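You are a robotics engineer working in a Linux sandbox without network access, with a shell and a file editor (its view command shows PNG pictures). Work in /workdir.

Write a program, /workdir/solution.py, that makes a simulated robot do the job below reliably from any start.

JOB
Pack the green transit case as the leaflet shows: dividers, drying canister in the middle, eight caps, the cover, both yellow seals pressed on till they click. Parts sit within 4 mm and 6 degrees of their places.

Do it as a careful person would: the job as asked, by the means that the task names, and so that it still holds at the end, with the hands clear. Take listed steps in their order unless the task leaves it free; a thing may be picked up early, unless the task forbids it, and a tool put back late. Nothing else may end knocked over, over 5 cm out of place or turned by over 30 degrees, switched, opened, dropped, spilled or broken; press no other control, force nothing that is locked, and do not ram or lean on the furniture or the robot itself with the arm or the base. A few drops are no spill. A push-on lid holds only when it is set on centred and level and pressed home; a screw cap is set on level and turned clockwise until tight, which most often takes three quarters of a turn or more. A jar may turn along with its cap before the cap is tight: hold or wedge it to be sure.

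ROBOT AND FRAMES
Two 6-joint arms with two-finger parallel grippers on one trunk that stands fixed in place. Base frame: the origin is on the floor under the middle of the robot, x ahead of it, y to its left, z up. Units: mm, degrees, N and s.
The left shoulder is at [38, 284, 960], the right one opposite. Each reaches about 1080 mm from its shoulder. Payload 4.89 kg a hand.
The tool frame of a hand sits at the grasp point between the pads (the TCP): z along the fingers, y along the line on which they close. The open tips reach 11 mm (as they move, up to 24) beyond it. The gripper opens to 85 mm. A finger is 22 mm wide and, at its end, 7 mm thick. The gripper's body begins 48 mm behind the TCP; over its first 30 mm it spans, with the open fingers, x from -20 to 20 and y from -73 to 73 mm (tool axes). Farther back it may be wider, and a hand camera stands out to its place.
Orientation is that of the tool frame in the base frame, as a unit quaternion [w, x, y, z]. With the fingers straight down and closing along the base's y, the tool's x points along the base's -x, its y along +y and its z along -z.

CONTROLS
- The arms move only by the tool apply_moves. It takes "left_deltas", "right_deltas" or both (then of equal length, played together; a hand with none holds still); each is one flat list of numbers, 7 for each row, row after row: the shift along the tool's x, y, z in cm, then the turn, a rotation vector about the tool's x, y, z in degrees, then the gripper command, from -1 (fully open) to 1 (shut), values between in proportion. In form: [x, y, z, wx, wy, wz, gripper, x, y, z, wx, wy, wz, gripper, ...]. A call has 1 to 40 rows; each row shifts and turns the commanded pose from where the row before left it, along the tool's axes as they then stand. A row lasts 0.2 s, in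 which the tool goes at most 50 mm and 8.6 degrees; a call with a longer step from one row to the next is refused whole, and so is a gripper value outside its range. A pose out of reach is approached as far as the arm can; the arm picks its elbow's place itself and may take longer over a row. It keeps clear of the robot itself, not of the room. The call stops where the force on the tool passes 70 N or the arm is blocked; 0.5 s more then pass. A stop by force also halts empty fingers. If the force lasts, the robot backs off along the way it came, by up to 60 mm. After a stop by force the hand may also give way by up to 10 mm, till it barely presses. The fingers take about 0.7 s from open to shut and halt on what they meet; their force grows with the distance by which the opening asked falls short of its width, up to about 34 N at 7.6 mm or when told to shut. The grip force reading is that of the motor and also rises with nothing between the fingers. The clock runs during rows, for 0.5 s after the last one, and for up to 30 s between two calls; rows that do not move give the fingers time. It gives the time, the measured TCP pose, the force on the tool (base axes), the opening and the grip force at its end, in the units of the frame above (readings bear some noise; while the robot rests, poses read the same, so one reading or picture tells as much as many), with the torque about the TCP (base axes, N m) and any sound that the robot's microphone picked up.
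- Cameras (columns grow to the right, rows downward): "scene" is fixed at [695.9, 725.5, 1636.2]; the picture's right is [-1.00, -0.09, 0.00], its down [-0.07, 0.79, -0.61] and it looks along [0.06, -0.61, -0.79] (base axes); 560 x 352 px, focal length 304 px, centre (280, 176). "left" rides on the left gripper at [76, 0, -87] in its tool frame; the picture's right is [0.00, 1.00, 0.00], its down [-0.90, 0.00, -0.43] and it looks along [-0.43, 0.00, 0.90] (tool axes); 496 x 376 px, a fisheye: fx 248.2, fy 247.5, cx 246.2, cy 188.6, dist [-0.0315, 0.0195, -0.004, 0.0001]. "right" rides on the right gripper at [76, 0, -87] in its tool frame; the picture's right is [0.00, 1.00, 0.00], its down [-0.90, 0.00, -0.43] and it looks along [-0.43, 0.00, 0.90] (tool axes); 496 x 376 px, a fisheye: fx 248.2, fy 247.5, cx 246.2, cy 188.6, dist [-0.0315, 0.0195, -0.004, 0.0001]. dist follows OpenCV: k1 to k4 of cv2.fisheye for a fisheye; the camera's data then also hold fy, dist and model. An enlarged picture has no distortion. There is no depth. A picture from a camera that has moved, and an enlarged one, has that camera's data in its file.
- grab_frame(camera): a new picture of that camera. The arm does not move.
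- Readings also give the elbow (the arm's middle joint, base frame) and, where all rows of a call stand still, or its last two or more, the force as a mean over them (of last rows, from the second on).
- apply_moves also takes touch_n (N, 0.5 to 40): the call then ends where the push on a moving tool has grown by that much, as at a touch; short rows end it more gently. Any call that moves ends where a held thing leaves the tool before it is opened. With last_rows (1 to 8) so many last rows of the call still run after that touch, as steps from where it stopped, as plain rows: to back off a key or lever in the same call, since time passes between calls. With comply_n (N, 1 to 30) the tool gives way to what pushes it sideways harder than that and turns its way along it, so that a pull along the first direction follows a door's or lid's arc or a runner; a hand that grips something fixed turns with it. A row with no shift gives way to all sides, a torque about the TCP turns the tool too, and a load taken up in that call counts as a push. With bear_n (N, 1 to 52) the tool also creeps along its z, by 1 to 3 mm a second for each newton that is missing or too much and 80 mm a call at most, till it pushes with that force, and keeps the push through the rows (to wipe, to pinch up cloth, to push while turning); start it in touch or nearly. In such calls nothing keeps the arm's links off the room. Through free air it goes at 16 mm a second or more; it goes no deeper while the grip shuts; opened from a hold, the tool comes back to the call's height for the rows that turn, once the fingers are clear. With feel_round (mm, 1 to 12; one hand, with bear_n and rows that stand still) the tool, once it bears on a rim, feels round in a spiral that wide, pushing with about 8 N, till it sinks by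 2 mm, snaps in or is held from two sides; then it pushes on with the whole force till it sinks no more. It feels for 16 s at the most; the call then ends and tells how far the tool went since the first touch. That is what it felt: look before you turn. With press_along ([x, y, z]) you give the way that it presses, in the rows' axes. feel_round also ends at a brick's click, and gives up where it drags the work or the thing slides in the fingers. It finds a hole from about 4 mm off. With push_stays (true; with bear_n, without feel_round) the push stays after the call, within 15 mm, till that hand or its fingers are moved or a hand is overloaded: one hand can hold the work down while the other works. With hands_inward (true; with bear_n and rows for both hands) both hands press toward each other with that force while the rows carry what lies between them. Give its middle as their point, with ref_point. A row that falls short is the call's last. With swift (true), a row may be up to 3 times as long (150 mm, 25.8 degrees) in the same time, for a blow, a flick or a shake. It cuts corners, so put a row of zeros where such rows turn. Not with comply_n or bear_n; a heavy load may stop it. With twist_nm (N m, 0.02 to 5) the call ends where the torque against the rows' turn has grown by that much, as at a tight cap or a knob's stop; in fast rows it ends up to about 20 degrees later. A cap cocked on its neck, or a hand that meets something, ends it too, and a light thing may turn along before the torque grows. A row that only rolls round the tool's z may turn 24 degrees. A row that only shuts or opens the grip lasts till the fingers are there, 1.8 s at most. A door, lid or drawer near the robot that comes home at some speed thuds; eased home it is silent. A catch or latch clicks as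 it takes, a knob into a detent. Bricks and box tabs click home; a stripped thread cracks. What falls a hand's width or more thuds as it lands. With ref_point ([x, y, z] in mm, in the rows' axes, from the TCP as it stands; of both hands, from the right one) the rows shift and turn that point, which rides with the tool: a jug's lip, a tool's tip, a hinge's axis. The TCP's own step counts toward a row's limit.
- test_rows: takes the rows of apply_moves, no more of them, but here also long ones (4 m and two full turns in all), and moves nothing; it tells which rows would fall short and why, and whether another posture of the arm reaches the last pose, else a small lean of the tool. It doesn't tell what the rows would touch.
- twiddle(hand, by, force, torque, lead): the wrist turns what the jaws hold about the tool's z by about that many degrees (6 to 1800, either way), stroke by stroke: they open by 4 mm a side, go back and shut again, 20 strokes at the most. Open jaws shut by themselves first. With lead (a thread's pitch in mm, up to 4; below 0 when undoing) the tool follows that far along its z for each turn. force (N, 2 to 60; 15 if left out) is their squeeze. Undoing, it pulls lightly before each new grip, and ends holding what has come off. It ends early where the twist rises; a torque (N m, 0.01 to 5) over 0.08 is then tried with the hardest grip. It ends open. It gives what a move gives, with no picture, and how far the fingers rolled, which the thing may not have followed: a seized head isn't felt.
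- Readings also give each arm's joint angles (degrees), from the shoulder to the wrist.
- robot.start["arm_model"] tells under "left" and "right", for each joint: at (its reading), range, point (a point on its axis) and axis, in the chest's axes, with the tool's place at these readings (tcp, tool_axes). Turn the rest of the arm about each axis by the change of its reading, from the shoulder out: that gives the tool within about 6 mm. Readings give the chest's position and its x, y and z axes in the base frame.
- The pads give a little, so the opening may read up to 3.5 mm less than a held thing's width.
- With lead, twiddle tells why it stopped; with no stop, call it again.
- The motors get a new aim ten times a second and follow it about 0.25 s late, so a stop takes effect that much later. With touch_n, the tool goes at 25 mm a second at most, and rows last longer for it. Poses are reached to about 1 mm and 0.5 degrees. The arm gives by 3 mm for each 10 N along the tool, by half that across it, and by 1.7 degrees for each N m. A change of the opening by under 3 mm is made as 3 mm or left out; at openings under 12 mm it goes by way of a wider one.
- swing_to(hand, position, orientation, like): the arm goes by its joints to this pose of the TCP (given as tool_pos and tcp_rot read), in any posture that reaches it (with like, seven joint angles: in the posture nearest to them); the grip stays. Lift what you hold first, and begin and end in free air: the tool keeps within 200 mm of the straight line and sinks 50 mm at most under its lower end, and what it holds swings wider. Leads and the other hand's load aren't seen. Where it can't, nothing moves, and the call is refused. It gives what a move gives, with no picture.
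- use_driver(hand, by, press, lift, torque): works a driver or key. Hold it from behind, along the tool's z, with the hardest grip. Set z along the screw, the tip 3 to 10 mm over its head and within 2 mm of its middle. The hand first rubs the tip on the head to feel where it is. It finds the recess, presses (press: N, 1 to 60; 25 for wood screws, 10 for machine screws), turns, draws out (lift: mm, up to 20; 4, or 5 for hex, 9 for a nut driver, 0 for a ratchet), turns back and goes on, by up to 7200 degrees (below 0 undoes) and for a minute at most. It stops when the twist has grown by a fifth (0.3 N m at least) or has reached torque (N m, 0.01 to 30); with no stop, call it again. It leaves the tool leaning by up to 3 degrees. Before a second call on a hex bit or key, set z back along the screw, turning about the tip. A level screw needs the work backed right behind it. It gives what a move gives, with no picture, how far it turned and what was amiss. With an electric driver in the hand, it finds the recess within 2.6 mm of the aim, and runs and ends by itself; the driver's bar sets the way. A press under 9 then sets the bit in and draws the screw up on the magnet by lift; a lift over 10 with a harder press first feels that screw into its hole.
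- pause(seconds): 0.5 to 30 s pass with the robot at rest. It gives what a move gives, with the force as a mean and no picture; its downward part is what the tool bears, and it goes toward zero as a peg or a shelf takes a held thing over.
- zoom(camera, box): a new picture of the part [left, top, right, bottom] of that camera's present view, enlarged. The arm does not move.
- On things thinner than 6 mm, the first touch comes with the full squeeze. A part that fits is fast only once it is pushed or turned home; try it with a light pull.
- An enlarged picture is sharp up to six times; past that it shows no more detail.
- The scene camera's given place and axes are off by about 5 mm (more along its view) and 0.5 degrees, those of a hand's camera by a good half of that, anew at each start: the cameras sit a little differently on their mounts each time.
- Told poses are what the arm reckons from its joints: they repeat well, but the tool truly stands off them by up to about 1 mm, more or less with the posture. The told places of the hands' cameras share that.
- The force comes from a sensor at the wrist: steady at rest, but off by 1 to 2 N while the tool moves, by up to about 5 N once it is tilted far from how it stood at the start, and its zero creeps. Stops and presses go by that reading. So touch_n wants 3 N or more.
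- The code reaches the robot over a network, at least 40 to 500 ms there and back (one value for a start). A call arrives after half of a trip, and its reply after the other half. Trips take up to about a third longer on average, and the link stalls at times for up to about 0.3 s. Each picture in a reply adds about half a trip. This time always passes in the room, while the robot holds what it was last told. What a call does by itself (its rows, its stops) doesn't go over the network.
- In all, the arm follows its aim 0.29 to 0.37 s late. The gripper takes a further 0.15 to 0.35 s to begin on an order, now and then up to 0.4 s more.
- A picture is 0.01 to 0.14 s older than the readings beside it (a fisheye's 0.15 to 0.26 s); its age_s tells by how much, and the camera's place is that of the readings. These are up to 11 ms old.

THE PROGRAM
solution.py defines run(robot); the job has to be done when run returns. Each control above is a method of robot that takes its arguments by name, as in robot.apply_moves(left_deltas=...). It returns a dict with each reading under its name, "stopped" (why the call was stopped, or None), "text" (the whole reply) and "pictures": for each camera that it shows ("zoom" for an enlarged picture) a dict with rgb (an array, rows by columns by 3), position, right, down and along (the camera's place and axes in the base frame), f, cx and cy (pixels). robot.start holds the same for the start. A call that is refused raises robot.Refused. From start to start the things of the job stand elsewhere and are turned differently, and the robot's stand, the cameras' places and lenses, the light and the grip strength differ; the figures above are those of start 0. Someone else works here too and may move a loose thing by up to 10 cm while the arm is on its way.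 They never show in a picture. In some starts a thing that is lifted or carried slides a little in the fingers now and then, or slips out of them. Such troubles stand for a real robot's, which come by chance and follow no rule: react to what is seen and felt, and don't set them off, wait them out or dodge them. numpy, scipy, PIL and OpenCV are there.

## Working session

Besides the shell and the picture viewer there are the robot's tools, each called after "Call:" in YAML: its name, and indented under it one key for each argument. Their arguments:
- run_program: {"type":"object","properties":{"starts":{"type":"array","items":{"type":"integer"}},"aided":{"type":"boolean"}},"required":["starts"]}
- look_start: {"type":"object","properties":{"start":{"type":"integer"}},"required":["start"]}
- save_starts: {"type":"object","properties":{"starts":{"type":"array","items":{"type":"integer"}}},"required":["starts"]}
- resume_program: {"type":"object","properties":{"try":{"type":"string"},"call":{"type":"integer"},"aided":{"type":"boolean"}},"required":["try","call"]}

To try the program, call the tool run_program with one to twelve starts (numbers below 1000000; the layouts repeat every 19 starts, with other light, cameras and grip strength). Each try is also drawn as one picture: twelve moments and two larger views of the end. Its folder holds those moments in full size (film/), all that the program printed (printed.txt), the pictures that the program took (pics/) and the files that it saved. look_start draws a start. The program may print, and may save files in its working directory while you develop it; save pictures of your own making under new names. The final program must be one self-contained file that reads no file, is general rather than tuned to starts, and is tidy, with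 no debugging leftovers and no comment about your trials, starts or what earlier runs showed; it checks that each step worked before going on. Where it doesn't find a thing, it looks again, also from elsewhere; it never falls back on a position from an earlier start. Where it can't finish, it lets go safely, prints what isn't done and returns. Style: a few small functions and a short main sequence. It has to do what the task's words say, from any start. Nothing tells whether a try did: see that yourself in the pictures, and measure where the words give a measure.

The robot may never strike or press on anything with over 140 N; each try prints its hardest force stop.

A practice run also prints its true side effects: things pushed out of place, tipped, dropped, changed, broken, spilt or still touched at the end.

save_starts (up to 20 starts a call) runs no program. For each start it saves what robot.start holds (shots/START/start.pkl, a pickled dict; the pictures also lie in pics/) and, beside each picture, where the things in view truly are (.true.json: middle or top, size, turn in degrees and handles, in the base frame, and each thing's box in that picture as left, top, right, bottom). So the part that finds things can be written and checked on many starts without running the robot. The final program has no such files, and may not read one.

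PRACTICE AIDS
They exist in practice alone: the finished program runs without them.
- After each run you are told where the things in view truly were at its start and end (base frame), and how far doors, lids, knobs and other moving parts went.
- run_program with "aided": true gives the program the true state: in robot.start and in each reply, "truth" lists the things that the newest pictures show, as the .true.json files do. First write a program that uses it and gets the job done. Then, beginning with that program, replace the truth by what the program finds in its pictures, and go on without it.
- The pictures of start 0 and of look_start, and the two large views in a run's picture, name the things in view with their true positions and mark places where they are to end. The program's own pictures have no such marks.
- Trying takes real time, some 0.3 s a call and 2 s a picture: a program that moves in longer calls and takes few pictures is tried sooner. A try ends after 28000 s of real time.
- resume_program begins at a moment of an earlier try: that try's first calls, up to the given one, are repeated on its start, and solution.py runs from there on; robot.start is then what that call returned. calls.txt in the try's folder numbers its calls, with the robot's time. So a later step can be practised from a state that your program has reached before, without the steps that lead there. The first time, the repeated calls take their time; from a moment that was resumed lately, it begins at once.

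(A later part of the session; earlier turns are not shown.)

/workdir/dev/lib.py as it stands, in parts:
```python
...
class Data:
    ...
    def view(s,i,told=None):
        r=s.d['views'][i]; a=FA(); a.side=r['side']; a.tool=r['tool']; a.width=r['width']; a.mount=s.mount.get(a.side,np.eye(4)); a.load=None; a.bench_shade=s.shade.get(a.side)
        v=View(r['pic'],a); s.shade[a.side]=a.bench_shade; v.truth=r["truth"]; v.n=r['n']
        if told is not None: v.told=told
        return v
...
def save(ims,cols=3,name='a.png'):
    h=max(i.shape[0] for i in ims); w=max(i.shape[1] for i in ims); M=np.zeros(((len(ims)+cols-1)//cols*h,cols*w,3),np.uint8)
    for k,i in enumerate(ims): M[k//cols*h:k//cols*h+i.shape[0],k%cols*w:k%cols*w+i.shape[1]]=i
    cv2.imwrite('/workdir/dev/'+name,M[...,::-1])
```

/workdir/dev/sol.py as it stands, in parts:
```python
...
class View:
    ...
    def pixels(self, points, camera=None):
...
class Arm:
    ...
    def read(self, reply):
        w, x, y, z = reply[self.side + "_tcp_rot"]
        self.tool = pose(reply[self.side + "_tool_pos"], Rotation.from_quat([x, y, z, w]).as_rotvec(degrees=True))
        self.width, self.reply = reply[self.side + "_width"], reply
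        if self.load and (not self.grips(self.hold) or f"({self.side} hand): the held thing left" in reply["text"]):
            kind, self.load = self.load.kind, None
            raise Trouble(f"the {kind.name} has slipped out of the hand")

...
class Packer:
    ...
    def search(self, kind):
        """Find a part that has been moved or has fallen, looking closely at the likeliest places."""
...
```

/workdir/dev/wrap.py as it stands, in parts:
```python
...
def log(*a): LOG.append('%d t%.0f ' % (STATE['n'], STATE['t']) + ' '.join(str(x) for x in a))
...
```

```bash
cd /workdir/runs; for s in 2 7; do echo == $s; awk '/DROP/{f=1} f' 021_start$s/log.txt | grep -v "stock c\|stock seal\|fit#\|stock w\|stock b" | cut -c1-200 | head -75; done
```

```text
== 2
42 t143 DROP brown divider lift 67 tilt [11.2 -7.   0. ]
43 t145 TROUBLE forced drop
58 t181 SEARCH brown divider truth [([708.0, 125.0, 767.0], -90.0, 0), ([740.0, 133.0, 757.0], -88.0, 90)]
67 t230 SEARCH found [763.1 134.4 757.6  90.1   0.8 -87.6]err [0.1 0.5 0.5] yaw -88.0 tilt 90
67 t230 NOPLAN brown divider [763.1 134.4 757.6  90.1   0.8 -87.6] [833.3 -96.7 746.    0.    0.   88.2]
67 t230 PLAN brown divider [707.7 125.7 744.    0.    0.  -89.9] right tilt 0 w 3 roll -59 -75 to [833.3 -96.7 746. ] cost 19.0
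70 t241     r {'touch_n': 6} [708.4 125.9 819.7] F [0.  0.1 0.3] M [-0.01, -0.01, 0.0] w 16.0  
72 t244     r {'touch_n': 6} [706.6 125.8 791.9] F [0.2 0.3 0.1] M [-0.04, 0.01, 0.02] w 16.0  
74 t246   grip 0 w 2.8 F [0.3 0.4 0.2]
83 t265     r {'touch_n': 4} [833.1 -95.8 841.7] F [ 0.2 -0.1  0.3] M [0.03, 0.01, 0.0] w 2.8 stopped in row 12 (right hand): the force on the tool changed by as mu 
83 t265   LOWER gap 47.4
87 t274     r {'touch_n': 4} [833.5 -96.  801. ] F [ 0.4 -0.6 -0.6] M [-0.07, 0.09, -0.01] w 2.8 stopped in row 25 (right hand): the force on the tool changed by as mu 
87 t274   LOWER gap 6.5
88 t275   grip 16.0 w 16.0 F [ 0.2  0.2 -0.2]
90 t279   grip 0 w 0.0 F [ 0.5 -0.1 -0.7]
91 t286     r {'touch_n': 4} [833.5 -98.4 815.8] F [0.5 0.1 0.5] M [0.0, 0.09, 0.02] w 0.0  
91 t286   LOWER gap -0.2
92 t290     r {'bear_n': 12} [834.2 -98.4 815.1] F [-0.2  0.3 12.1] M [0.08, 0.08, -0.01] w 0.0  
92 t290   PUSH gap -0.9
93 t292 NOPLAN brown divider [763.1 134.4 757.6  90.1   0.8 -87.6] [878.4 -98.8 746.    0.    0.   88.3]
93 t292 PLAN brown divider [763.1 134.4 757.5  90.    0.  -87.6] right tilt -29 w 46 roll -66 17 to [640.   0. 950.] cost 12.5
93 t292 PLAN brown divider [763.1 134.4 757.5  90.    0.  -87.6] left tilt 29 w 46 roll 80 -17 to [640.   0. 950.] cost 8.8
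97 t307     l {'touch_n': 6} [738.6 189.6 807.5] F [0.9 0.1 1.3] M [-0.05, 0.13, 0.01] w 59.1  
99 t310     l {'touch_n': 6} [739.2 190.1 779.5] F [0.8 0.  1.4] M [-0.01, 0.12, 0.01] w 59.1  
101 t314     l {'touch_n': 3} [739.  190.2 770.1] F [0.9 0.3 0.5] M [-0.07, 0.12, 0.02] w 59.1  
102 t316   grip 42 w 45.9 F [0.7 0.7 0.4]
103 t318 DROP brown divider lift 63 tilt [  5.9 -11.    0. ]
104 t320 TROUBLE forced drop
119 t356 SEARCH brown divider truth [([834.0, -97.0, 769.0], -92.0, 0), ([743.0, 131.0, 757.0], -89.0, 90)]
128 t400 SEARCH found [765.4 132.  757.5  89.1   0.7 -89. ]err [-0.6  0.6  0.8] yaw -89.0 tilt 90
128 t400 NOPLAN brown divider [765.4 132.  757.5  89.1   0.7 -89. ] [878.3 -98.  746.    0.    0.   88.3]
128 t400 PLAN brown divider [765.4 132.  757.8  90.    0.  -89. ] right tilt -29 w 46 roll -64 17 to [640.   0. 950.] cost 7.8
128 t400 PLAN brown divider [765.4 132.  757.8  90.    0.  -89. ] left tilt 29 w 46 roll 81 -17 to [640.   0. 950.] cost 6.0
131 t411     l {'touch_n': 6} [742.5 188.  807.9] F [0.3 0.2 0.7] M [-0.03, 0.02, 0.01] w 58.8  
133 t414     l {'touch_n': 6} [742.1 186.9 779.2] F [ 0.4 -0.1 -0.3] M [0.01, 0.04, 0.01] w 58.8  
135 t418     l {'touch_n': 3} [742.3 186.7 770.7] F [0.8 0.  0.5] M [0.0, 0.07, 0.01] w 58.8  
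136 t420   grip 42 w 45.9 F [0.9 0.2 0.5]
137 t425 PLAN brown divider [638.6   0.2 949.3  45.1   0.1   0. ] right tilt 0 w 3 roll 11 -76 to [878.3 -98.  746. ] cost 2.2
140 t433     r {'touch_n': 6} [ 638.9  -53.6 1003.1] F [ 3.6  0.8 -1.4] M [0.08, 0.32, 0.34] w 16.0  
142 t436     r {'touch_n': 6} [639.4 -33.8 983. ] F [ 3.4  0.9 -1.5] M [0.07, 0.3, 0.34] w 16.0  
144 t439   grip 0 w 2.8 F [ 3.5  1.1 -1.6]
145 t440   grip 59.0 w 58.8 F [ 1.4  0.5 -0.2]
156 t468     r {'touch_n': 4} [878.6 -98.7 793.9] F [0.3 0.1 2.6] M [-0.04, 0.06, 0.02] w 2.8  
156 t468   LOWER gap 0.1
157 t470   grip 16.0 w 16.0 F [0.2 0.2 0.3]
158 t472 PLAN white divider [842.7 126.  744.    0.    0.  -89.9] left tilt 15 w 3 roll 83 -23 to [857.  -75.5 746. ] cost 21.2
162 t489     l {'touch_n': 6} [842.9 135.9 820.9] F [0.6 0.1 0.7] M [0.0, 0.09, 0.0] w 16.0  
164 t492     l {'touch_n': 6} [843.7 129.6 794.4] F [0.5 0.5 1.1] M [-0.03, 0.05, 0.01] w 16.0  
166 t494   grip 0 w 2.8 F [-0.8  0.   0.7]
167 t496 DROP white divider lift 57 tilt [-8.  -4.8 -0. ]
168 t499 TROUBLE forced drop
183 t535 SEARCH white divider truth [([797.0, 125.0, 767.0], -90.0, 0), ([890.0, 121.0, 741.0], -90.0, 90)]
192 t586 SEARCH found [867.3 121.7 743.2  92.4  -0.8  90. ]err [0.3 0.6 1.2] yaw -90.0 tilt 90
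192 t586 NOPLAN white divider [867.3 121.7 743.2  92.4  -0.8  90. ] [856.5 -74.9 746.    0.    0.  178.3]
192 t586 PLAN white divider [797.7 125.9 744.    0.    0.  -89.9] left tilt 15 w 3 roll 82 -23 to [856.5 -74.9 746. ] cost 23.7
195 t597     l {'touch_n': 6} [797.6 135.8 821.3] F [0.1 1.  0.7] M [-0.1, 0.01, 0.01] w 16.5  
197 t600     l {'touch_n': 6} [798.2 128.8 794.3] F [0.7 0.5 1.3] M [-0.04, 0.09, -0.01] w 16.5  
199 t602   grip 0 w 2.8 F [0.6 0.4 1.4]
208 t623     l {'touch_n': 4} [853.8 -75.4 796.5] F [ 0.4 -0.5  3.1] M [0.04, 0.15, 0.02] w 2.8  
208 t623   LOWER gap -0.1
209 t625   grip 16.0 w 16.0 F [ 0.4  0.  -0.2]
210 t628 NOPLAN white divider [867.3 121.7 743.2  92.4  -0.8  90. ] [ 856.1 -120.6  746.     0.     0.   178.1]
210 t628 NOPLAN white divider [867.3 121.7 742.2  90.   -0.   90. ] [640.   0. 950. -45.   0.   0.]
210 t628 NOPLAN white divider [867.3 121.7 742.2  90.   -0.   90. ] [640.   0. 950.  45.   0.   0.]
214 t641     l {'touch_n': 5} [890.9 206.9 765.2] F [0.4 0.4 0.7] M [-0.08, 0.04, 0.0] w 0.0  
215 t646     l {'touch_n': 8} [889.4 122.9 765.7] F [0.3 1.  0.2] M [-0.14, 0.01, 0.01] w 0.0  
216 t649 TROUBLE no hand can take the white divider to its place
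231 t685 SEARCH white divider truth [([858.0, -75.0, 769.0], -2.0, 0), ([890.0, 46.0, 741.0], -90.0, 90)]
240 t735 SEARCH found [867.   46.5 744.5  93.2  -1.   90.3]err [-0.   0.7  2.2] yaw -90.0 tilt 90
240 t735 NOPLAN white divider [867.   46.5 744.5  93.2  -1.   90.3] [ 855.2 -119.9  746.     0.     0.   178.3]
240 t735 NOPLAN white divider [867.   46.5 743.2  90.   -0.   90.3] [640.   0. 950. -45.   0.   0.]
240 t735 NOPLAN white divider [867.   46.5 743.2  90.   -0.   90.3] [640.   0. 950.  45.   0.   0.]
243 t747     l {'touch_n': 5} [889.6 131.6 765.4] F [-0.4  0.8  0.7] M [-0.11, -0.1, 0.02] w 0.0  
244 t749     l {'touch_n': 8} [889.5 111.8 765.4] F [0.4 0.2 0.3] M [-0.04, 0.02, 0.01] w 0.0 stopped in row 1 (left hand): the force on the tool changed by as much 
245 t751 TROUBLE no hand can take the white divider to its place
== 7
102 t324 DROP brown divider lift 91 tilt [-0.5 -2.1 -0. ]
103 t326     l {} [671.1 174.2 897.5] F [-1.1  1.3  0.8] M [-0.19, -0.16, -0.02] w 12.9  ['heard: thud']
103 t326 TROUBLE forced drop
118 t362 SEARCH brown divider truth [([674.0, 177.0, 779.0], -90.0, 0), ([762.0, -30.0, 769.0], -90.0, 0)]
127 t406 SEARCH found [673.2 177.1 755.8   0.3   0.1 -89.5]err [-1.   0.1 -0.2] yaw -90.0 tilt 0
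127 t406 PLAN brown divider [673.2 177.1 755.8   0.3   0.1 -89.5] left tilt 0 w 3 roll -100 68 to [806.8 -30.4 746. ] cost 11.6
130 t416     l {'touch_n': 6} [672.6 176.9 832. ] F [-0.4  0.8  1. ] M [-0.11, -0.06, -0.05] w 16.0  
132 t419     l {'touch_n': 6} [673.5 178.2 804.2] F [-0.7  1.3  1.9] M [-0.18, -0.07, -0.02] w 16.0  
134 t422   grip 0 w 2.7 F [-0.3  1.1  1.8]
143 t444     l {'touch_n': 4} [807.2 -30.1 846.4] F [-0.6  1.4  1.6] M [-0.16, -0.09, -0.04] w 2.7 stopped in row 12 (left hand): the force on the tool changed by as muc 
143 t444   LOWER gap 47.6
147 t450     l {'touch_n': 4} [807.6 -32.6 846.8] F [-0.3  1.5  2. ] M [-0.24, -0.06, 0.01] w 2.7 stopped in row 11 (left hand): the force on the tool changed by as muc 
147 t450   LOWER gap 47.8
151 t456     l {'touch_n': 4} [807.9 -29.7 846.8] F [-0.7  1.   2. ] M [-0.04, -0.11, -0.01] w 2.7 stopped in row 11 (left hand): the force on the tool changed by as muc 
151 t456   LOWER gap 48.1
155 t463     l {'touch_n': 4} [809.  -30.  846.1] F [0.  1.4 2.1] M [-0.12, -0.06, -0.06] w 2.7 stopped in row 11 (left hand): the force on the tool changed by as muc 
155 t463   LOWER gap 47.4
159 t469     l {'touch_n': 4} [806.  -29.9 846.2] F [-0.6  0.7  1.9] M [-0.04, -0.08, -0.02] w 2.7 stopped in row 11 (left hand): the force on the tool changed by as muc 
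159 t469   LOWER gap 47.4
159 t469 TROUBLE the brown divider does not go into its place
184 t548     l {'touch_n': 4} [807.5 -30.7 799.2] F [-0.6  1.2  2.3] M [-0.1, -0.09, 0.0] w 2.7  
184 t548   LOWER gap -0.3
185 t550   grip 16.0 w 16.0 F [0.2 1.4 1. ]
186 t552 PLAN white divider [791.7 174.7 744.    0.    0.  -89.9] left tilt 0 w 3 roll -99 -21 to [784.4  -7.6 746. ] cost 12.6
190 t570     l {'touch_n': 6} [792.1 175.2 820.1] F [-0.8  1.2  1.3] M [-0.2, -0.12, -0.02] w 16.0  
192 t573     l {'touch_n': 6} [792.2 175.2 792.5] F [-0.9  1.5  1.1] M [-0.19, -0.13, 0.0] w 16.0  
194 t575   grip 0 w 2.7 F [-1.1  1.4  1.2]
195 t578 DROP white divider lift 75 tilt [ 1.1  1.1 -0. ]
196 t579 TROUBLE forced drop
211 t616 SEARCH white divider truth [([747.0, 175.0, 767.0], -90.0, 0), ([823.0, 175.0, 751.0], -90.0, 116)]
220 t668 SEARCH found [801.1 174.9 761.  115.7   0.   90.1]err [-1.2 -0.1  0.1] yaw -90.0 tilt 116
220 t668 NOPLAN white divider [801.1 174.9 761.  115.7   0.   90.1] [ 784.    -7.9  746.     0.     0.  -179.9]
220 t668 PLAN white divider [746.7 174.7 744.    0.    0.  -89.9] left tilt 0 w 3 roll 81 -22 to [784.   -7.9 746. ] cost 15.4
223 t679     l {'touch_n': 6} [747.3 174.7 820.6] F [0.1 1.8 1.8] M [-0.25, 0.04, -0.02] w 15.6  
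225 t682     l {'touch_n': 6} [746.4 174.4 791.9] F [0.3 1.  1.9] M [-0.14, 0.06, -0.03] w 15.6  
227 t685   grip 0 w 2.7 F [0.  1.5 2. ]
236 t707     l {'touch_n': 4} [786.4  -7.8 794.4] F [0.9 1.4 4.2] M [-0.21, 0.19, -0.03] w 2.7  
236 t707   LOWER gap 0.6
237 t708   grip 16.0 w 16.0 F [0.4 1.7 1. ]
238 t711 NOPLAN white divider [801.1 174.9 761.  115.7   0.   90.1] [ 783.9  -52.8  746.     0.     0.  -179.9]
238 t711 NOPLAN white divider [801.1 174.9 761.  115.7   0.   90.1] [640.   0. 950. -45.   0.   0.]
238 t711 NOPLAN white divider [801.1 174.9 761.  115.7   0.   90.1] [640.   0. 950.  45.   0.   0.]
242 t725     l {'touch_n': 5} [830.  260.1 765.9] F [0.  1.  1.3] M [-0.13, 0.0, -0.03] w 0.0  
243 t730     l {'touch_n': 8} [829.7 182.3 764.3] F [0.4 3.5 0.8] M [-0.13, 0.03, -0.04] w 0.0  
244 t732 TROUBLE no hand can take the white divider to its place
259 t770 SEARCH white divider truth [([786.0, -7.0, 769.0], 0.0, 0), ([834.0, 106.0, 741.0], -90.0, 90)]
268 t819 SEARCH found [810.4 106.3 743.6  92.6   0.1  90. ]err [-0.7  0.3  1.5] yaw -90.0 tilt 90
268 t819 NOPLAN white divider [810.4 106.3 743.6  92.6   0.1  90. ] [ 784.2  -52.9  746.     0.     0.  -179.8]
268 t819 NOPLAN white divider [810.3 106.3 742.5  90.    0.   90. ] [640.   0. 950. -45.   0.   0.]
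268 t819 NOPLAN white divider [810.3 106.3 742.5  90.    0.   90. ] [640.   0. 950.  45.   0.   0.]
271 t831     l {'touch_n': 5} [833.5 191.3 765.1] F [-0.5  1.   1.5] M [-0.14, -0.09, -0.03] w 0.0  
272 t833     l {'touch_n': 8} [833.5 180.2 765.2] F [-0.4  1.   0.9] M [-0.14, -0.05, -0.05] w 0.0 stopped in row 1 (left hand): the force on the tool changed by as much 
273 t836 TROUBLE no hand can take the white divider to its place
288 t872 SEARCH white divider truth [([785.0, -11.0, 769.0], -2.0, 0), ([835.0, 101.0, 741.0], -90.0, 90)]
297 t919 SEARCH found [811.1 100.3 744.   92.7  -0.3  90.3]err [-0.9 -0.6  2. ] yaw -90.0 tilt 90
297 t919 NOPLAN white divider [811.1 100.3 744.   92.7  -0.3  90.3] [782.3 -57.2 746.    0.    0.  178.4]
297 t919 NOPLAN white divider [811.1 100.3 743.   90.   -0.   90.3] [640.   0. 950. -45.   0.   0.]
297 t919 NOPLAN white divider [811.1 100.3 743.   90.   -0.   90.3] [640.   0. 950.  45.   0.   0.]
300 t931     l {'touch_n': 5} [833.5 185.3 765.6] F [-0.1  0.5  0.8] M [-0.1, -0.02, -0.05] w 0.0  
301 t933     l {'touch_n': 8} [834.5 175.6 765.9] F [-0.8  1.6  0.4] M [-0.23, -0.12, -0.04] w 0.0 stopped in row 1 (left hand): the force on the tool changed by as much 
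302 t936 TROUBLE no hand can take the white divider to its place
317 t973 SEARCH white divider truth [([785.0, -15.0, 769.0], -2.0, 0), ([836.0, 97.0, 741.0], -90.0, 90)]
326 t1023 SEARCH found [811.5  96.9 744.4  92.6  -0.2  90.1]err [-1.5 -0.   2.3] yaw -90.0 tilt 90
326 t1023 NOPLAN white divider [811.5  96.9 744.4  92.6  -0.2  90.1] [781.5 -60.5 746.    0.    0.  177.8]
326 t1023 NOPLAN white divider [811.5  96.9 743.3  90.   -0.   90.1] [640.   0. 950. -45.   0.   0.]
326 t1023 NOPLAN white divider [811.5  96.9 743.3  90.   -0.   90.1] [640.   0. 950.  45.   0.   0.]
329 t1035     l {'touch_n': 5} [834.7 181.8 765. ] F [-0.3  1.7  1. ] M [-0.24, -0.07, -0.03] w 0.0  
330 t1037     l {'touch_n': 8} [835.4 171.1 765.7] F [ 0.1  1.1 -0.1] M [-0.16, -0.01, -0.05] w 0.0 stopped in row 1 (left hand): the force on the tool changed by as much 
331 t1039 TROUBLE no hand can take the white divider to its place
346 t1078 SEARCH white divider truth [([785.0, -19.0, 769.0], -3.0, 0), ([836.0, 92.0, 741.0], -90.0, 90)]
355 t1134 SEARCH found [812.   91.9 744.2 -93.2   0.  -89.8]err [-1.  -0.   1.9] yaw -90.0 tilt 90
355 t1134 NOPLAN white divider [812.   91.9 744.2 -93.2   0.  -89.8] [781.  -64.7 746.    0.    0.  176.8]
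355 t1134 NOPLAN white divider [812.   91.9 742.9 -90.    0.  -89.8] [640.   0. 950. -45.   0.   0.]
355 t1134 NOPLAN white divider [812.   91.9 742.9 -90.    0.  -89.8] [640.   0. 950.  45.   0.   0.]
355 t1134 TROUBLE no hand can take the white divider to its place
```

```bash
cd /workdir/runs; awk '$1>=68 && $1<=92' 021_start2/log.txt | cut -c1-190; echo; awk '$1>=128 && $1<=185' 021_start7/log.txt | grep -v stock | cut -c1-190; grep -h "LOWER gap [1-9][0-9]\|LOWER gap [3-9]" 01[678]_*/log.txt | wc -l;  grep -h "LOWER gap" 01[678]_*/log.txt | wc -l
```

```text
69 t236   fit#95 brown divider [27] q0.92 d [0.2 0.2 0.  0.  0.  0. ] yaw90.1 err [-0.5  0.9  0. ] yaw -90.0 tilt 0
70 t241     r {'touch_n': 6} [708.4 125.9 819.7] F [0.  0.1 0.3] M [-0.01, -0.01, 0.0] w 16.0  
71 t241   fit#96 brown divider [28] q0.83 d [-0.1  0.4  0.   0.   0.  -0.1] yaw90.1 err [-0.9  0.8  0. ] yaw -90.0 tilt 0
72 t244     r {'touch_n': 6} [706.6 125.8 791.9] F [0.2 0.3 0.1] M [-0.04, 0.01, 0.02] w 16.0  
73 t244   fit#97 brown divider [29] q0.96 d [ 0.2 -0.   0.   0.   0.   0. ] yaw90.1 err [-0.9  1.   0. ] yaw -90.0 tilt 0
74 t246   grip 0 w 2.8 F [0.3 0.4 0.2]
79 t257   fit#98 case [30] q0.97 d [ 0.1 -0.2  0.   0.   0.  -0. ] yaw88.2 err [0.1 1.7 0. ] yaw -92.0 tilt 0
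79 t257   fit#99 case [31] q0.91 d [-0.2 -0.4 -1.6  0.6 -0.   0.1] yaw88.3 err [0.5 1.4 0. ] yaw -92.0 tilt 0
79 t257   fit#100 brown divider [30, 31] q0.95 d [-0.5 -0.  -0.4  0.1 -0.2 -0. ] yaw88.3 err [-0.   0.6 -0.7] yaw -92.0 tilt 0
79 t257   fit#101 case [30, 31] q0.95 d [ 0.1 -0.2  0.   0.   0.  -0. ] yaw88.2 err [0.1 1.7 0. ] yaw -92.0 tilt 0
82 t260   fit#102 case [32] q0.97 d [-0.8 -0.1  0.   0.   0.   0.1] yaw88.3 err [0.2 1.  0. ] yaw -92.0 tilt 0
82 t260   fit#103 case [33] q0.82 d [-0.4 -0.1 -0.9  0.1  0.1  0.1] yaw88.3 err [0.2 1.4 0. ] yaw -92.0 tilt 0
82 t260   fit#104 brown divider [32, 33] q0.93 d [-0.3 -0.1 -0.   0.  -0.4  0. ] yaw88.3 err [-0.1 -0.2 -1. ] yaw -92.0 tilt 0
82 t260   fit#105 case [32, 33] q0.92 d [-0.8 -0.1  0.   0.   0.   0.1] yaw88.3 err [0.2 1.  0. ] yaw -92.0 tilt 0
83 t265     r {'touch_n': 4} [833.1 -95.8 841.7] F [ 0.2 -0.1  0.3] M [0.03, 0.01, 0.0] w 2.8 stopped in row 12 (right hand): the force on the tool changed by as mu 
83 t265   LOWER gap 47.4
86 t266   fit#106 case [34] q0.96 d [-0.2  0.2  0.   0.   0.   0. ] yaw88.3 err [-0.1  0.8  0. ] yaw -92.0 tilt 0
86 t266   fit#107 case [35] q0.84 d [ 0.4  0.2 -0.6  0.1  0.2  0. ] yaw88.3 err [0.1 1.4 0. ] yaw -92.0 tilt 0
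86 t266   fit#108 brown divider [34, 35] q0.92 d [-0.2  0.1 -0.3  0.  -0.1 -0.1] yaw88.0 err [-0.6 -0.1 -1.1] yaw -92.0 tilt 1
86 t266   fit#109 case [34, 35] q0.93 d [-0.2  0.2  0.   0.   0.   0. ] yaw88.3 err [-0.1  0.8  0. ] yaw -92.0 tilt 0
87 t274     r {'touch_n': 4} [833.5 -96.  801. ] F [ 0.4 -0.6 -0.6] M [-0.07, 0.09, -0.01] w 2.8 stopped in row 25 (right hand): the force on the tool changed by as mu 
87 t274   LOWER gap 6.5
88 t275   grip 16.0 w 16.0 F [ 0.2  0.2 -0.2]
90 t279   grip 0 w 0.0 F [ 0.5 -0.1 -0.7]
91 t286     r {'touch_n': 4} [833.5 -98.4 815.8] F [0.5 0.1 0.5] M [0.0, 0.09, 0.02] w 0.0  
91 t286   LOWER gap -0.2
92 t290     r {'bear_n': 12} [834.2 -98.4 815.1] F [-0.2  0.3 12.1] M [0.08, 0.08, -0.01] w 0.0  
92 t290   PUSH gap -0.9

129 t411   fit#136 brown divider [51] q0.86 d [ 0.1 -0.3 -0.  -0.   0.  -0.3] yaw90.3 err [-0.7  0.2 -0.2] yaw -90.0 tilt 0
130 t416     l {'touch_n': 6} [672.6 176.9 832. ] F [-0.4  0.8  1. ] M [-0.11, -0.06, -0.05] w 16.0  
131 t416   fit#137 brown divider [52] q0.95 d [ 0.5 -0.2 -0.   0.  -0.   0.2] yaw90.5 err [-0.5  0.7 -0.2] yaw -90.0 tilt 0
132 t419     l {'touch_n': 6} [673.5 178.2 804.2] F [-0.7  1.3  1.9] M [-0.18, -0.07, -0.02] w 16.0  
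133 t419   fit#138 brown divider [53] q0.97 d [-0.2 -0.1 -0.  -0.   0.  -0.3] yaw90.2 err [-0.5  0.5 -0.2] yaw -90.0 tilt 0
134 t422   grip 0 w 2.7 F [-0.3  1.1  1.8]
139 t435   fit#139 case [54] q0.84 d [-0.2  0.1  0.   0.   0.  -0.1] yaw90.1 err [-0.8 -0.7  0. ] yaw -90.0 tilt 0
139 t435   fit#140 case [55] q0.82 d [ 0.8  0.6 -1.4  0.2  0.2  0. ] yaw90.2 err [-1.3  0.4  0. ] yaw -90.0 tilt 0
139 t435   fit#141 brown divider [54, 55] q0.93 d [ 0.5 -0.1 -4.2  0.6  0.4  0.4] yaw-89.5 err [-0.7 -1.1  0. ] yaw 90.0 tilt 1
139 t435   fit#142 case [54, 55] q0.83 d [-0.2  0.1  0.   0.   0.  -0.1] yaw90.0 err [-0.8 -0.7  0. ] yaw -90.0 tilt 0
142 t439   fit#143 case [56] q0.97 d [ 0.5 -0.3  0.   0.   0.   0. ] yaw90.0 err [-0.5 -0.2  0. ] yaw -90.0 tilt 0
142 t439   fit#144 case [57] q0.90 d [ 0.8  0.8 -0.8  0.1  0.1  0.1] yaw90.1 err [-1.6  0.2  0. ] yaw -90.0 tilt 0
142 t439   fit#145 brown divider [56, 57] q0.95 d [ 0.1  0.  -0.2  0.  -0.8 -0.1] yaw-90.1 err [-0.8 -1.1 -0. ] yaw 90.0 tilt 0
142 t439   fit#146 case [56, 57] q0.95 d [ 0.5 -0.3  0.   0.   0.   0. ] yaw90.0 err [-0.5 -0.2  0. ] yaw -90.0 tilt 0
143 t444     l {'touch_n': 4} [807.2 -30.1 846.4] F [-0.6  1.4  1.6] M [-0.16, -0.09, -0.04] w 2.7 stopped in row 12 (left hand): the force on the tool changed by as muc 
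143 t444   LOWER gap 47.6
146 t445   fit#147 case [58] q0.97 d [ 0.3 -0.2  0.   0.   0.  -0. ] yaw90.0 err [-0.3  0.1  0. ] yaw -90.0 tilt 0
146 t445   fit#148 case [59] q0.88 d [ 0.3  1.1 -1.   0.1  0.1  0.1] yaw90.1 err [-1.6  0.2  0. ] yaw -90.0 tilt 0
146 t445   fit#149 brown divider [58, 59] q0.93 d [-0.3  0.3 -0.2  0.1  0.3 -0. ] yaw-89.6 err [-0.3 -0.8 -0.3] yaw 90.0 tilt 0
146 t445   fit#150 case [58, 59] q0.95 d [ 0.3 -0.2  0.   0.   0.  -0. ] yaw90.0 err [-0.3  0.1  0. ] yaw -90.0 tilt 0
147 t450     l {'touch_n': 4} [807.6 -32.6 846.8] F [-0.3  1.5  2. ] M [-0.24, -0.06, 0.01] w 2.7 stopped in row 11 (left hand): the force on the tool changed by as muc 
147 t450   LOWER gap 47.8
150 t452   fit#151 case [60] q0.97 d [-0.1  0.2  0.   0.   0.   0. ] yaw90.1 err [-0.5 -0.   0. ] yaw -90.0 tilt 0
150 t452   fit#152 case [61] q0.91 d [ 0.1  1.1 -1.1  0.   0.1  0. ] yaw90.1 err [-1.4  0.3  0. ] yaw -90.0 tilt 0
150 t452   fit#153 brown divider [60, 61] q0.93 d [ 0.3 -0.1  0.3 -0.  -0.   0. ] yaw-90.1 err [-0.6 -1.   0.2] yaw 90.0 tilt 0
150 t452   fit#154 case [60, 61] q0.96 d [-0.1  0.2  0.   0.   0.   0. ] yaw90.1 err [-0.5 -0.   0. ] yaw -90.0 tilt 0
151 t456     l {'touch_n': 4} [807.9 -29.7 846.8] F [-0.7  1.   2. ] M [-0.04, -0.11, -0.01] w 2.7 stopped in row 11 (left hand): the force on the tool changed by as muc 
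151 t456   LOWER gap 48.1
154 t458   fit#155 case [62] q0.98 d [ 0.  -0.1  0.   0.   0.  -0. ] yaw90.0 err [-0.4  0.   0. ] yaw -90.0 tilt 0
154 t458   fit#156 case [63] q0.89 d [ 0.2  1.  -1.   0.1  0.1  0.1] yaw90.1 err [-1.6  0.2  0. ] yaw -90.0 tilt 0
154 t458   fit#157 brown divider [62, 63] q0.95 d [-0.  -0.1  0.   0.   0.  -0. ] yaw-89.8 err [-0.1 -0.4  0.1] yaw 90.0 tilt 0
154 t458   fit#158 case [62, 63] q0.96 d [ 0.  -0.1  0.   0.   0.  -0. ] yaw90.0 err [-0.4  0.   0. ] yaw -90.0 tilt 0
155 t463     l {'touch_n': 4} [809.  -30.  846.1] F [0.  1.4 2.1] M [-0.12, -0.06, -0.06] w 2.7 stopped in row 11 (left hand): the force on the tool changed by as muc 
155 t463   LOWER gap 47.4
158 t464   fit#159 case [64] q0.96 d [ 0.1 -0.1  0.   0.   0.   0. ] yaw90.1 err [-0.3  0.1  0. ] yaw -90.0 tilt 0
158 t464   fit#160 case [65] q0.90 d [ 0.2  1.2 -0.9  0.1  0.1  0.1] yaw90.1 err [-1.6  0.3  0. ] yaw -90.0 tilt 0
158 t464   fit#161 brown divider [64, 65] q0.94 d [-0.3 -0.1 -0.2 -0.1 -0.1  0.1] yaw-89.7 err [-0.3 -0.4 -0.3] yaw 90.0 tilt 1
158 t464   fit#162 case [64, 65] q0.95 d [ 0.1 -0.1  0.   0.   0.   0. ] yaw90.0 err [-0.3  0.1  0. ] yaw -90.0 tilt 0
159 t469     l {'touch_n': 4} [806.  -29.9 846.2] F [-0.6  0.7  1.9] M [-0.04, -0.08, -0.02] w 2.7 stopped in row 11 (left hand): the force on the tool changed by as muc 
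159 t469   LOWER gap 47.4
159 t469 TROUBLE the brown divider does not go into its place
180 t536   fit#172 case [72] q0.81 d [ 0.5 -0.9  0.   0.   0.   0.1] yaw90.1 err [-0.4  0.4  0. ] yaw -90.0 tilt 0
180 t536   fit#173 case [73] q0.79 d [ 0.2  0.7 -0.8  0.4  0.2  0. ] yaw90.0 err [-1.7  0.1  0. ] yaw -90.0 tilt 0
180 t536   fit#174 brown divider [72, 73] q0.93 d [-0.9  0.3 -0.2  0.2  0.3 -0. ] yaw-89.8 err [ 0.1  0.9 -0.2] yaw 90.0 tilt 1
180 t536   fit#175 case [72, 73] q0.81 d [ 0.5 -0.9  0.   0.   0.   0.1] yaw90.1 err [-0.4  0.4  0. ] yaw -90.0 tilt 0
183 t539   fit#176 case [74] q0.97 d [-0.4  0.2  0.   0.   0.  -0.1] yaw90.0 err [-0.6 -0.1  0. ] yaw -90.0 tilt 0
183 t539   fit#177 case [75] q0.94 d [-0.4  1.5 -0.3  0.1  0.1 -0.1] yaw90.0 err [-1.8 -0.   0. ] yaw -90.0 tilt 0
183 t539   fit#178 brown divider [74, 75] q0.95 d [ 0.  -0.4 -0.4 -0.1  0.5  0.1] yaw-89.7 err [-0.7  0.4 -0.8] yaw 90.0 tilt 0
183 t539   fit#179 case [74, 75] q0.97 d [-0.4  0.2  0.   0.   0.  -0.1] yaw90.0 err [-0.6 -0.1  0. ] yaw -90.0 tilt 0
184 t548     l {'touch_n': 4} [807.5 -30.7 799.2] F [-0.6  1.2  2.3] M [-0.1, -0.09, 0.0] w 2.7  
184 t548   LOWER gap -0.3
185 t550   grip 16.0 w 16.0 F [0.2 1.4 1. ]
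71
272
```

```bash
cd /workdir/runs; n=$(grep -n "does not go" 021_start9/log.txt | head -1 | cut -d: -f1); sed -n "$((n-42)),$((n+0))p" 021_start9/log.txt | cut -c1-170; grep -B7 "LOWER gap [1-9][0-9]\|LOWER gap [3-9]" 01[678]_*/log.txt | grep "LOWER\|fit#.* \(brown\|white\|cap\|cover\|seal\|canister\)" | cut -c1-170 | tail -40
```

```text
67 t212 NOPLAN brown divider [704.4 124.7 758.3 -91.4  -0.6  90.3] [798.6 -98.2 746.    0.    0.   91.7]
67 t212 PLAN brown divider [658.3 125.4 744.    0.    0.  -89.9] right tilt 0 w 3 roll -57 -78 to [798.6 -98.2 746. ] cost 18.8
69 t218   fit#95 brown divider [27] q0.74 d [ 0.1  5.6  0.   0.   0.  -0.2] yaw89.9 err [-2.3  0.4  0. ] yaw -90.0 tilt 8
70 t223     r {'touch_n': 6} [653.3 126.  820. ] F [-0.1  0.2  0. ] M [-0.03, -0.03, 0.01] w 16.1  
71 t223   fit#96 brown divider [28] q0.52 d [1.3 0.2 0.  0.  0.  0. ] yaw89.9 err [-2.5  1.7  0. ] yaw -90.0 tilt 8
72 t225     r {'touch_n': 6} [651.9 126.4 791.9] F [0.3 0.1 0.3] M [-0.03, 0.02, 0.01] w 16.1  
73 t225   fit#97 brown divider [29] q0.48 d [ 1.6 -0.   0.   0.   0.  -0.2] yaw89.8 err [-2.5  3.3  0. ] yaw -90.0 tilt 8
74 t227   grip 0 w 2.8 F [9.2 0.7 0.3]
79 t235   fit#98 case [30] q0.92 d [-0.9 -0.7  0.   0.   0.   0. ] yaw91.8 err [ 0.8 -0.4  0. ] yaw -88.0 tilt 0
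79 t235   fit#99 case [31] q0.89 d [ 0.  -0.9 -1.8  0.4 -0.2  0.3] yaw92.1 err [1.2 0.4 0. ] yaw -88.0 tilt 0
79 t235   fit#100 brown divider [30, 31] q0.88 d [-2.7 -2.7  1.6 -0.4 -0.6  1.6] yaw93.3 err [-1.6  0.1  1.4] yaw -88.0 tilt 0
79 t235   fit#101 case [30, 31] q0.92 d [-0.9 -0.7  0.   0.   0.   0.1] yaw91.8 err [ 0.8 -0.4  0. ] yaw -88.0 tilt 0
82 t238   fit#102 case [32] q0.95 d [-0.   0.4  0.   0.   0.  -0.1] yaw91.7 err [ 0.5 -0.4  0. ] yaw -88.0 tilt 0
82 t238   fit#103 case [33] q0.79 d [ 0.9  0.2 -0.8  0.1  0.1  0.1] yaw91.9 err [0.7 0.5 0. ] yaw -88.0 tilt 0
82 t238   fit#104 brown divider [32, 33] q0.92 d [-0.1 -0.1 -0.5  0.3 -1.4 -0.5] yaw91.6 err [-0.3 -0.2  0.3] yaw -89.0 tilt 1
82 t238   fit#105 case [32, 33] q0.91 d [-0.   0.4  0.   0.   0.  -0.1] yaw91.7 err [ 0.5 -0.4  0. ] yaw -88.0 tilt 0
83 t242     r {'touch_n': 4} [799.4 -97.5 839.4] F [-0.2  0.3 -0.2] M [-0.09, -0.04, 0.01] w 2.8 stopped in row 13 (right hand): the force on the tool changed by as mu 
83 t242   LOWER gap 45.8
86 t243   fit#106 case [34] q0.98 d [0.3 0.  0.  0.  0.  0.1] yaw91.8 err [ 0.4 -0.1  0. ] yaw -88.0 tilt 0
86 t243   fit#107 case [35] q0.87 d [ 0.9 -0.3 -1.   0.2  0.1  0.2] yaw91.9 err [0.8 0.5 0. ] yaw -88.0 tilt 0
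86 t243   fit#108 brown divider [34, 35] q0.90 d [ 0.5 -0.2  0.2  0.2 -0.1 -0.3] yaw91.3 err [-1.   0.2  1. ] yaw -89.0 tilt 2
86 t243   fit#109 case [34, 35] q0.94 d [0.3 0.  0.  0.  0.  0.1] yaw91.8 err [ 0.4 -0.2  0. ] yaw -88.0 tilt 0
87 t248     r {'touch_n': 4} [798.7 -96.4 825.8] F [-0.5  0.1  0.3] M [0.0, 0.04, 0.04] w 2.8 stopped in row 17 (right hand): the force on the tool changed by as mu 
87 t248   LOWER gap 32.4
90 t250   fit#110 case [36] q0.94 d [ 0.6 -0.7  0.   0.   0.  -0. ] yaw91.8 err [0.1 0.5 0. ] yaw -88.0 tilt 0
90 t250   fit#111 case [37] q0.84 d [ 0.7 -0.5 -0.9  0.1  0.1  0.1] yaw91.9 err [-0.   0.6  0. ] yaw -88.0 tilt 0
90 t250   fit#112 brown divider [36, 37] q0.86 d [ 0.3 -0.6 -0.5  0.   0.9  0. ] yaw92.0 err [ 0.   1.4 -0.2] yaw -88.0 tilt 2
90 t250   fit#113 case [36, 37] q0.91 d [ 0.6 -0.7  0.   0.   0.  -0. ] yaw91.8 err [0.1 0.5 0. ] yaw -88.0 tilt 0
91 t254     r {'touch_n': 4} [799.4 -98.8 841.1] F [0.2 0.4 0.3] M [-0.05, 0.04, 0.0] w 2.8 stopped in row 10 (right hand): the force on the tool changed by as mu 
91 t254   LOWER gap 47.2
94 t255   fit#114 case [38] q0.98 d [-0.4  0.4  0.   0.   0.  -0. ] yaw91.8 err [-0.3  0.1  0. ] yaw -88.0 tilt 0
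94 t255   fit#115 case [39] q0.83 d [ 0.1  0.  -1.1  0.1  0.1  0.1] yaw91.9 err [0.1 0.6 0. ] yaw -88.0 tilt 0
94 t255   fit#116 brown divider [38, 39] q0.93 d [-0.6  0.4  0.   0.1 -0.5 -0.4] yaw91.7 err [-0.8  0.3  0.2] yaw -88.0 tilt 2
94 t255   fit#117 case [38, 39] q0.92 d [-0.3  0.4  0.   0.   0.   0. ] yaw91.8 err [-0.3  0.1  0. ] yaw -88.0 tilt 0
95 t262     r {'touch_n': 4} [797.9 -97.3 804.7] F [-0.4  1.1 -0.2] M [-0.06, -0.07, 0.02] w 2.8 stopped in row 24 (right hand): the force on the tool changed by as mu 
95 t262   LOWER gap 10.8
98 t263   fit#118 case [40] q0.95 d [ 0.4 -0.1  0.   0.   0.  -0.3] yaw91.6 err [-0.3  0.5  0. ] yaw -88.0 tilt 0
98 t263   fit#119 case [41] q0.88 d [ 0.4 -0.1 -1.   0.2  0.   0.1] yaw91.9 err [-0.1  0.5  0. ] yaw -88.0 tilt 0
98 t263   fit#120 brown divider [40, 41] q0.86 d [ 0.3 -0.5 -0.5 -0.4  1.   0. ] yaw91.7 err [-0.6  1.  -0.1] yaw -88.0 tilt 2
98 t263   fit#121 case [40, 41] q0.93 d [ 0.4 -0.1  0.   0.   0.  -0.3] yaw91.6 err [-0.3  0.5  0. ] yaw -88.0 tilt 0
99 t268     r {'touch_n': 4} [800.6 -97.1 836.9] F [-1.2  0.   0.5] M [-0.02, 0.01, 0.04] w 2.8 stopped in row 14 (right hand): the force on the tool changed by as mu 
99 t268   LOWER gap 42.5
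99 t268 TROUBLE the brown divider does not go into its place
018_start42/log.txt:50 t158   LOWER gap 47.0
018_start42/log.txt-53 t160   fit#101 brown divider [21, 22] q0.96 d [-0.   0.2 -0.  -0.   0.3  0.2] yaw-87.8 err [ 0.6  1.2 -0.1] yaw -88.0 tilt 1
018_start42/log.txt:54 t163   LOWER gap 47.3
018_start43/log.txt-46 t144   fit#93 brown divider [17, 18] q0.95 d [-0.6 -0.2  0.1 -0.  -0.2 -0.2] yaw96.4 err [ 0.  -1.2 -0.1] yaw -84.0 tilt 0
018_start43/log.txt-49 t147   fit#97 brown divider [19, 20] q0.94 d [ 0.2 -0.3 -0.4  0.  -0.4  0.1] yaw96.9 err [ 0.  -0.9 -0.6] yaw -83.0 tilt 0
018_start43/log.txt:50 t153   LOWER gap 22.4
018_start43/log.txt-319 t712   fit#255 seal [119, 120] q0.81 d [-1.3  0.   1.4  0.   2.6 -0. ] yaw-83.5 err [-0.7 -1.5  0.2] yaw 83.0 tilt 2
018_start43/log.txt-320 t717   LOWER gap 2.2
018_start43/log.txt:324 t727   LOWER gap 10.1
018_start43/log.txt-339 t763   fit#262 seal [124, 125] q0.78 d [ 0.2  0.1 -1.5  0.   1.8  0. ] yaw-83.8 err [ 0.3 -0.7 -1.5] yaw 51.0 tilt 0
018_start43/log.txt-342 t766   fit#266 seal [126, 127] q0.78 d [-0.3 -0.1  0.9 -0.   2.5 -0. ] yaw-83.8 err [-0.1 -1.1 -0.2] yaw 51.0 tilt 2
018_start43/log.txt:343 t770   LOWER gap 10.1
018_start44/log.txt-122 t292   fit#137 canister [45, 46] q0.75 d [-0.6 -0.7  3.8 -0.  -1.1  0. ] yaw13.7 err [-2.3 -0.6  3.7] yaw 89.0 tilt 0
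018_start44/log.txt-125 t294   fit#141 canister [47, 48] q0.77 d [-0.1 -0.  -1.3  0.2  0.3  0. ] yaw13.7 err [-1.7 -0.9  1.9] yaw 89.0 tilt 1
018_start44/log.txt:126 t301   LOWER gap 3.0
018_start44/log.txt-312 t695   fit#247 seal [115, 116] q0.88 d [ 0.5  0.  -0.3  0.   0.9  0. ] yaw89.1 err [-0.5 -0.3 -0.3] yaw -111.0 tilt 0
018_start44/log.txt-315 t697   fit#251 seal [117, 118] q0.86 d [-0.2 -0.  -0.1  0.   0.5 -0. ] yaw88.6 err [ 0.3 -0.2 -0.1] yaw -112.0 tilt 1
018_start44/log.txt:316 t701   LOWER gap 10.5
018_start52/log.txt-312 t682   fit#247 seal [115, 116] q0.74 d [-2.6 -0.1  3.3 -0.   2.7  0. ] yaw-14.3 err [-1.2  0.4  2.9] yaw 12.0 tilt 1
018_start52/log.txt-315 t685   fit#251 seal [117, 118] q0.77 d [-0.5  0.1  0.4  0.   0.7 -0. ] yaw-14.4 err [-2.2 -0.3  3.4] yaw 12.0 tilt 3
018_start52/log.txt:316 t688   LOWER gap 16.6
018_start52/log.txt-336 t736   fit#258 seal [122, 123] q0.85 d [-0.4  0.1  0.3  0.   1.1  0. ] yaw-14.1 err [181.1 -45.9  66.8] yaw 12.0 tilt 0
018_start52/log.txt-339 t739   fit#262 seal [124, 125] q0.84 d [-1.6  0.   1.4  0.   1.2  0. ] yaw-14.1 err [180.3 -45.7  24.4] yaw 12.0 tilt 0
018_start52/log.txt:340 t742   LOWER gap 15.0
018_start53/log.txt-46 t139   fit#93 brown divider [17, 18] q0.94 d [-0.5 -1.3  0.6 -0.4 -0.1 -0.1] yaw104.8 err [-0.3  0.7  0.8] yaw -75.0 tilt 0
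018_start53/log.txt-49 t141   fit#97 brown divider [19, 20] q0.95 d [ 0.3 -0.3 -0.7 -0.1 -0.3 -0.3] yaw104.5 err [ 0.6  1.2 -0.4] yaw -75.0 tilt 0
018_start53/log.txt:50 t146   LOWER gap 31.9
018_start53/log.txt-53 t147   fit#101 brown divider [21, 22] q0.95 d [ 0.2 -0.3 -0.  -0.   0.2 -0. ] yaw104.6 err [ 0.5  1.9 -0.9] yaw -75.0 tilt 1
018_start53/log.txt:54 t153   LOWER gap 11.6
018_start53/log.txt-57 t154   fit#105 brown divider [23, 24] q0.95 d [ 0.1  0.3 -0.2  0.1  0.  -0.1] yaw104.4 err [ 0.1  1.8 -0.2] yaw -75.0 tilt 1
018_start53/log.txt:58 t158   LOWER gap 46.8
018_start53/log.txt-61 t159   fit#109 brown divider [25, 26] q0.94 d [-0.6 -0.2  0.  -0.1 -0.1  0.1] yaw105.0 err [ 0.5  0.7 -0.5] yaw -75.0 tilt 0
018_start53/log.txt:62 t163   LOWER gap 38.5
018_start53/log.txt-350 t799   fit#290 seal [133] q0.83 d [ 0.1 -0.5  0.   0.   0.   0. ] yaw-15.0 err [-71.3   3.    0. ] yaw 175.0 tilt 0
018_start53/log.txt-352 t804   fit#291 seal [134] q0.87 d [-0.  -0.2  0.   0.   0.   0. ] yaw-14.9 err [-71.4   2.8   0. ] yaw 175.0 tilt 0
018_start53/log.txt-354 t807   fit#292 seal [135] q0.86 d [-0.5  0.   0.   0.   0.  -0. ] yaw-14.9 err [-71.9   3.    0. ] yaw 175.0 tilt 0
018_start53/log.txt:357 t820   LOWER gap 3.1
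018_start53/log.txt-372 t853   fit#298 seal [139, 140] q0.84 d [ 0.3  0.1 -0.4  0.   3.   0. ] yaw-75.4 err [-52.6 458.8 124.5] yaw 175.0 tilt 0
018_start53/log.txt-375 t855   fit#302 seal [141, 142] q0.77 d [-1.5  0.2  1.4  0.   1.7  0. ] yaw-74.8 err [-52.2 460.1  82.5] yaw 175.0 tilt 0
018_start53/log.txt:376 t858   LOWER gap 11.8
```

```bash
cd /workdir/dev; cat > t40.py <<'E'
import sys,glob,re
from collections import defaultdict
S=defaultdict(list)
for d in sorted(x for p in sys.argv[1:] for x in glob.glob('/workdir/runs/%s_*'%p)):
    kind=None; seq=None
    for l in open(d+'/log.txt'):
        m=re.search(r' PLAN (\w+)',l)
        if m: kind=m[1]; seq=None
        if 'grip 0 w 0.0' in l or 'TROUBLE' in l: seq=None
        if 'grip 0 w 0.0' in l: kind=None
        m=re.search(r'LOWER gap (\S+)',l)
        if m and kind:
            if seq is None: seq=[]; S[kind].append((d.split('/')[-1],seq))
            seq.append(float(m[1]))
for k,v in S.items():
    bad=[(d,s) for d,s in v if len(s)>1 or s[0]>3]
    print(k,len(v),'not first time',len(bad))
    if k!='seal':
        for b in bad: print('    ',*b)
E
python3 t40.py 012 013 014 016 017 018 019 020 021; cat > t41.py <<'E'
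exec(open('/workdir/dev/lib.py').read())
D=Data(sys.argv[1]); ims=[]
for i in map(int,sys.argv[2:]):
    v=D.view(i); c=np.array([t['centre'] for t in v.truth if t['name']=='transit case'][0],float); p=v.pixels(c).round().astype(int); h=110; s=3; o=p-h
    im=cv2.warpAffine(v.lens['rgb'],np.array([[s,0,-o[0]*s],[0,s,-o[1]*s]],float),(2*h*s,2*h*s),flags=cv2.INTER_CUBIC)
    ims.append(np.clip(255*(im/255.)**0.55,0,255).astype(np.uint8))
save(ims,2)
E
python3 t41.py 021_start7 7 56 57 58
```

```text
Traceback (most recent call last):
  File "/workdir/dev/t40.py", line 6, in <module>
    for l in open(d+'/log.txt'):
             ~~~~^^^^^^^^^^^^^^
FileNotFoundError: [Errno 2] No such file or directory: '/workdir/runs/014_start0/log.txt'
```

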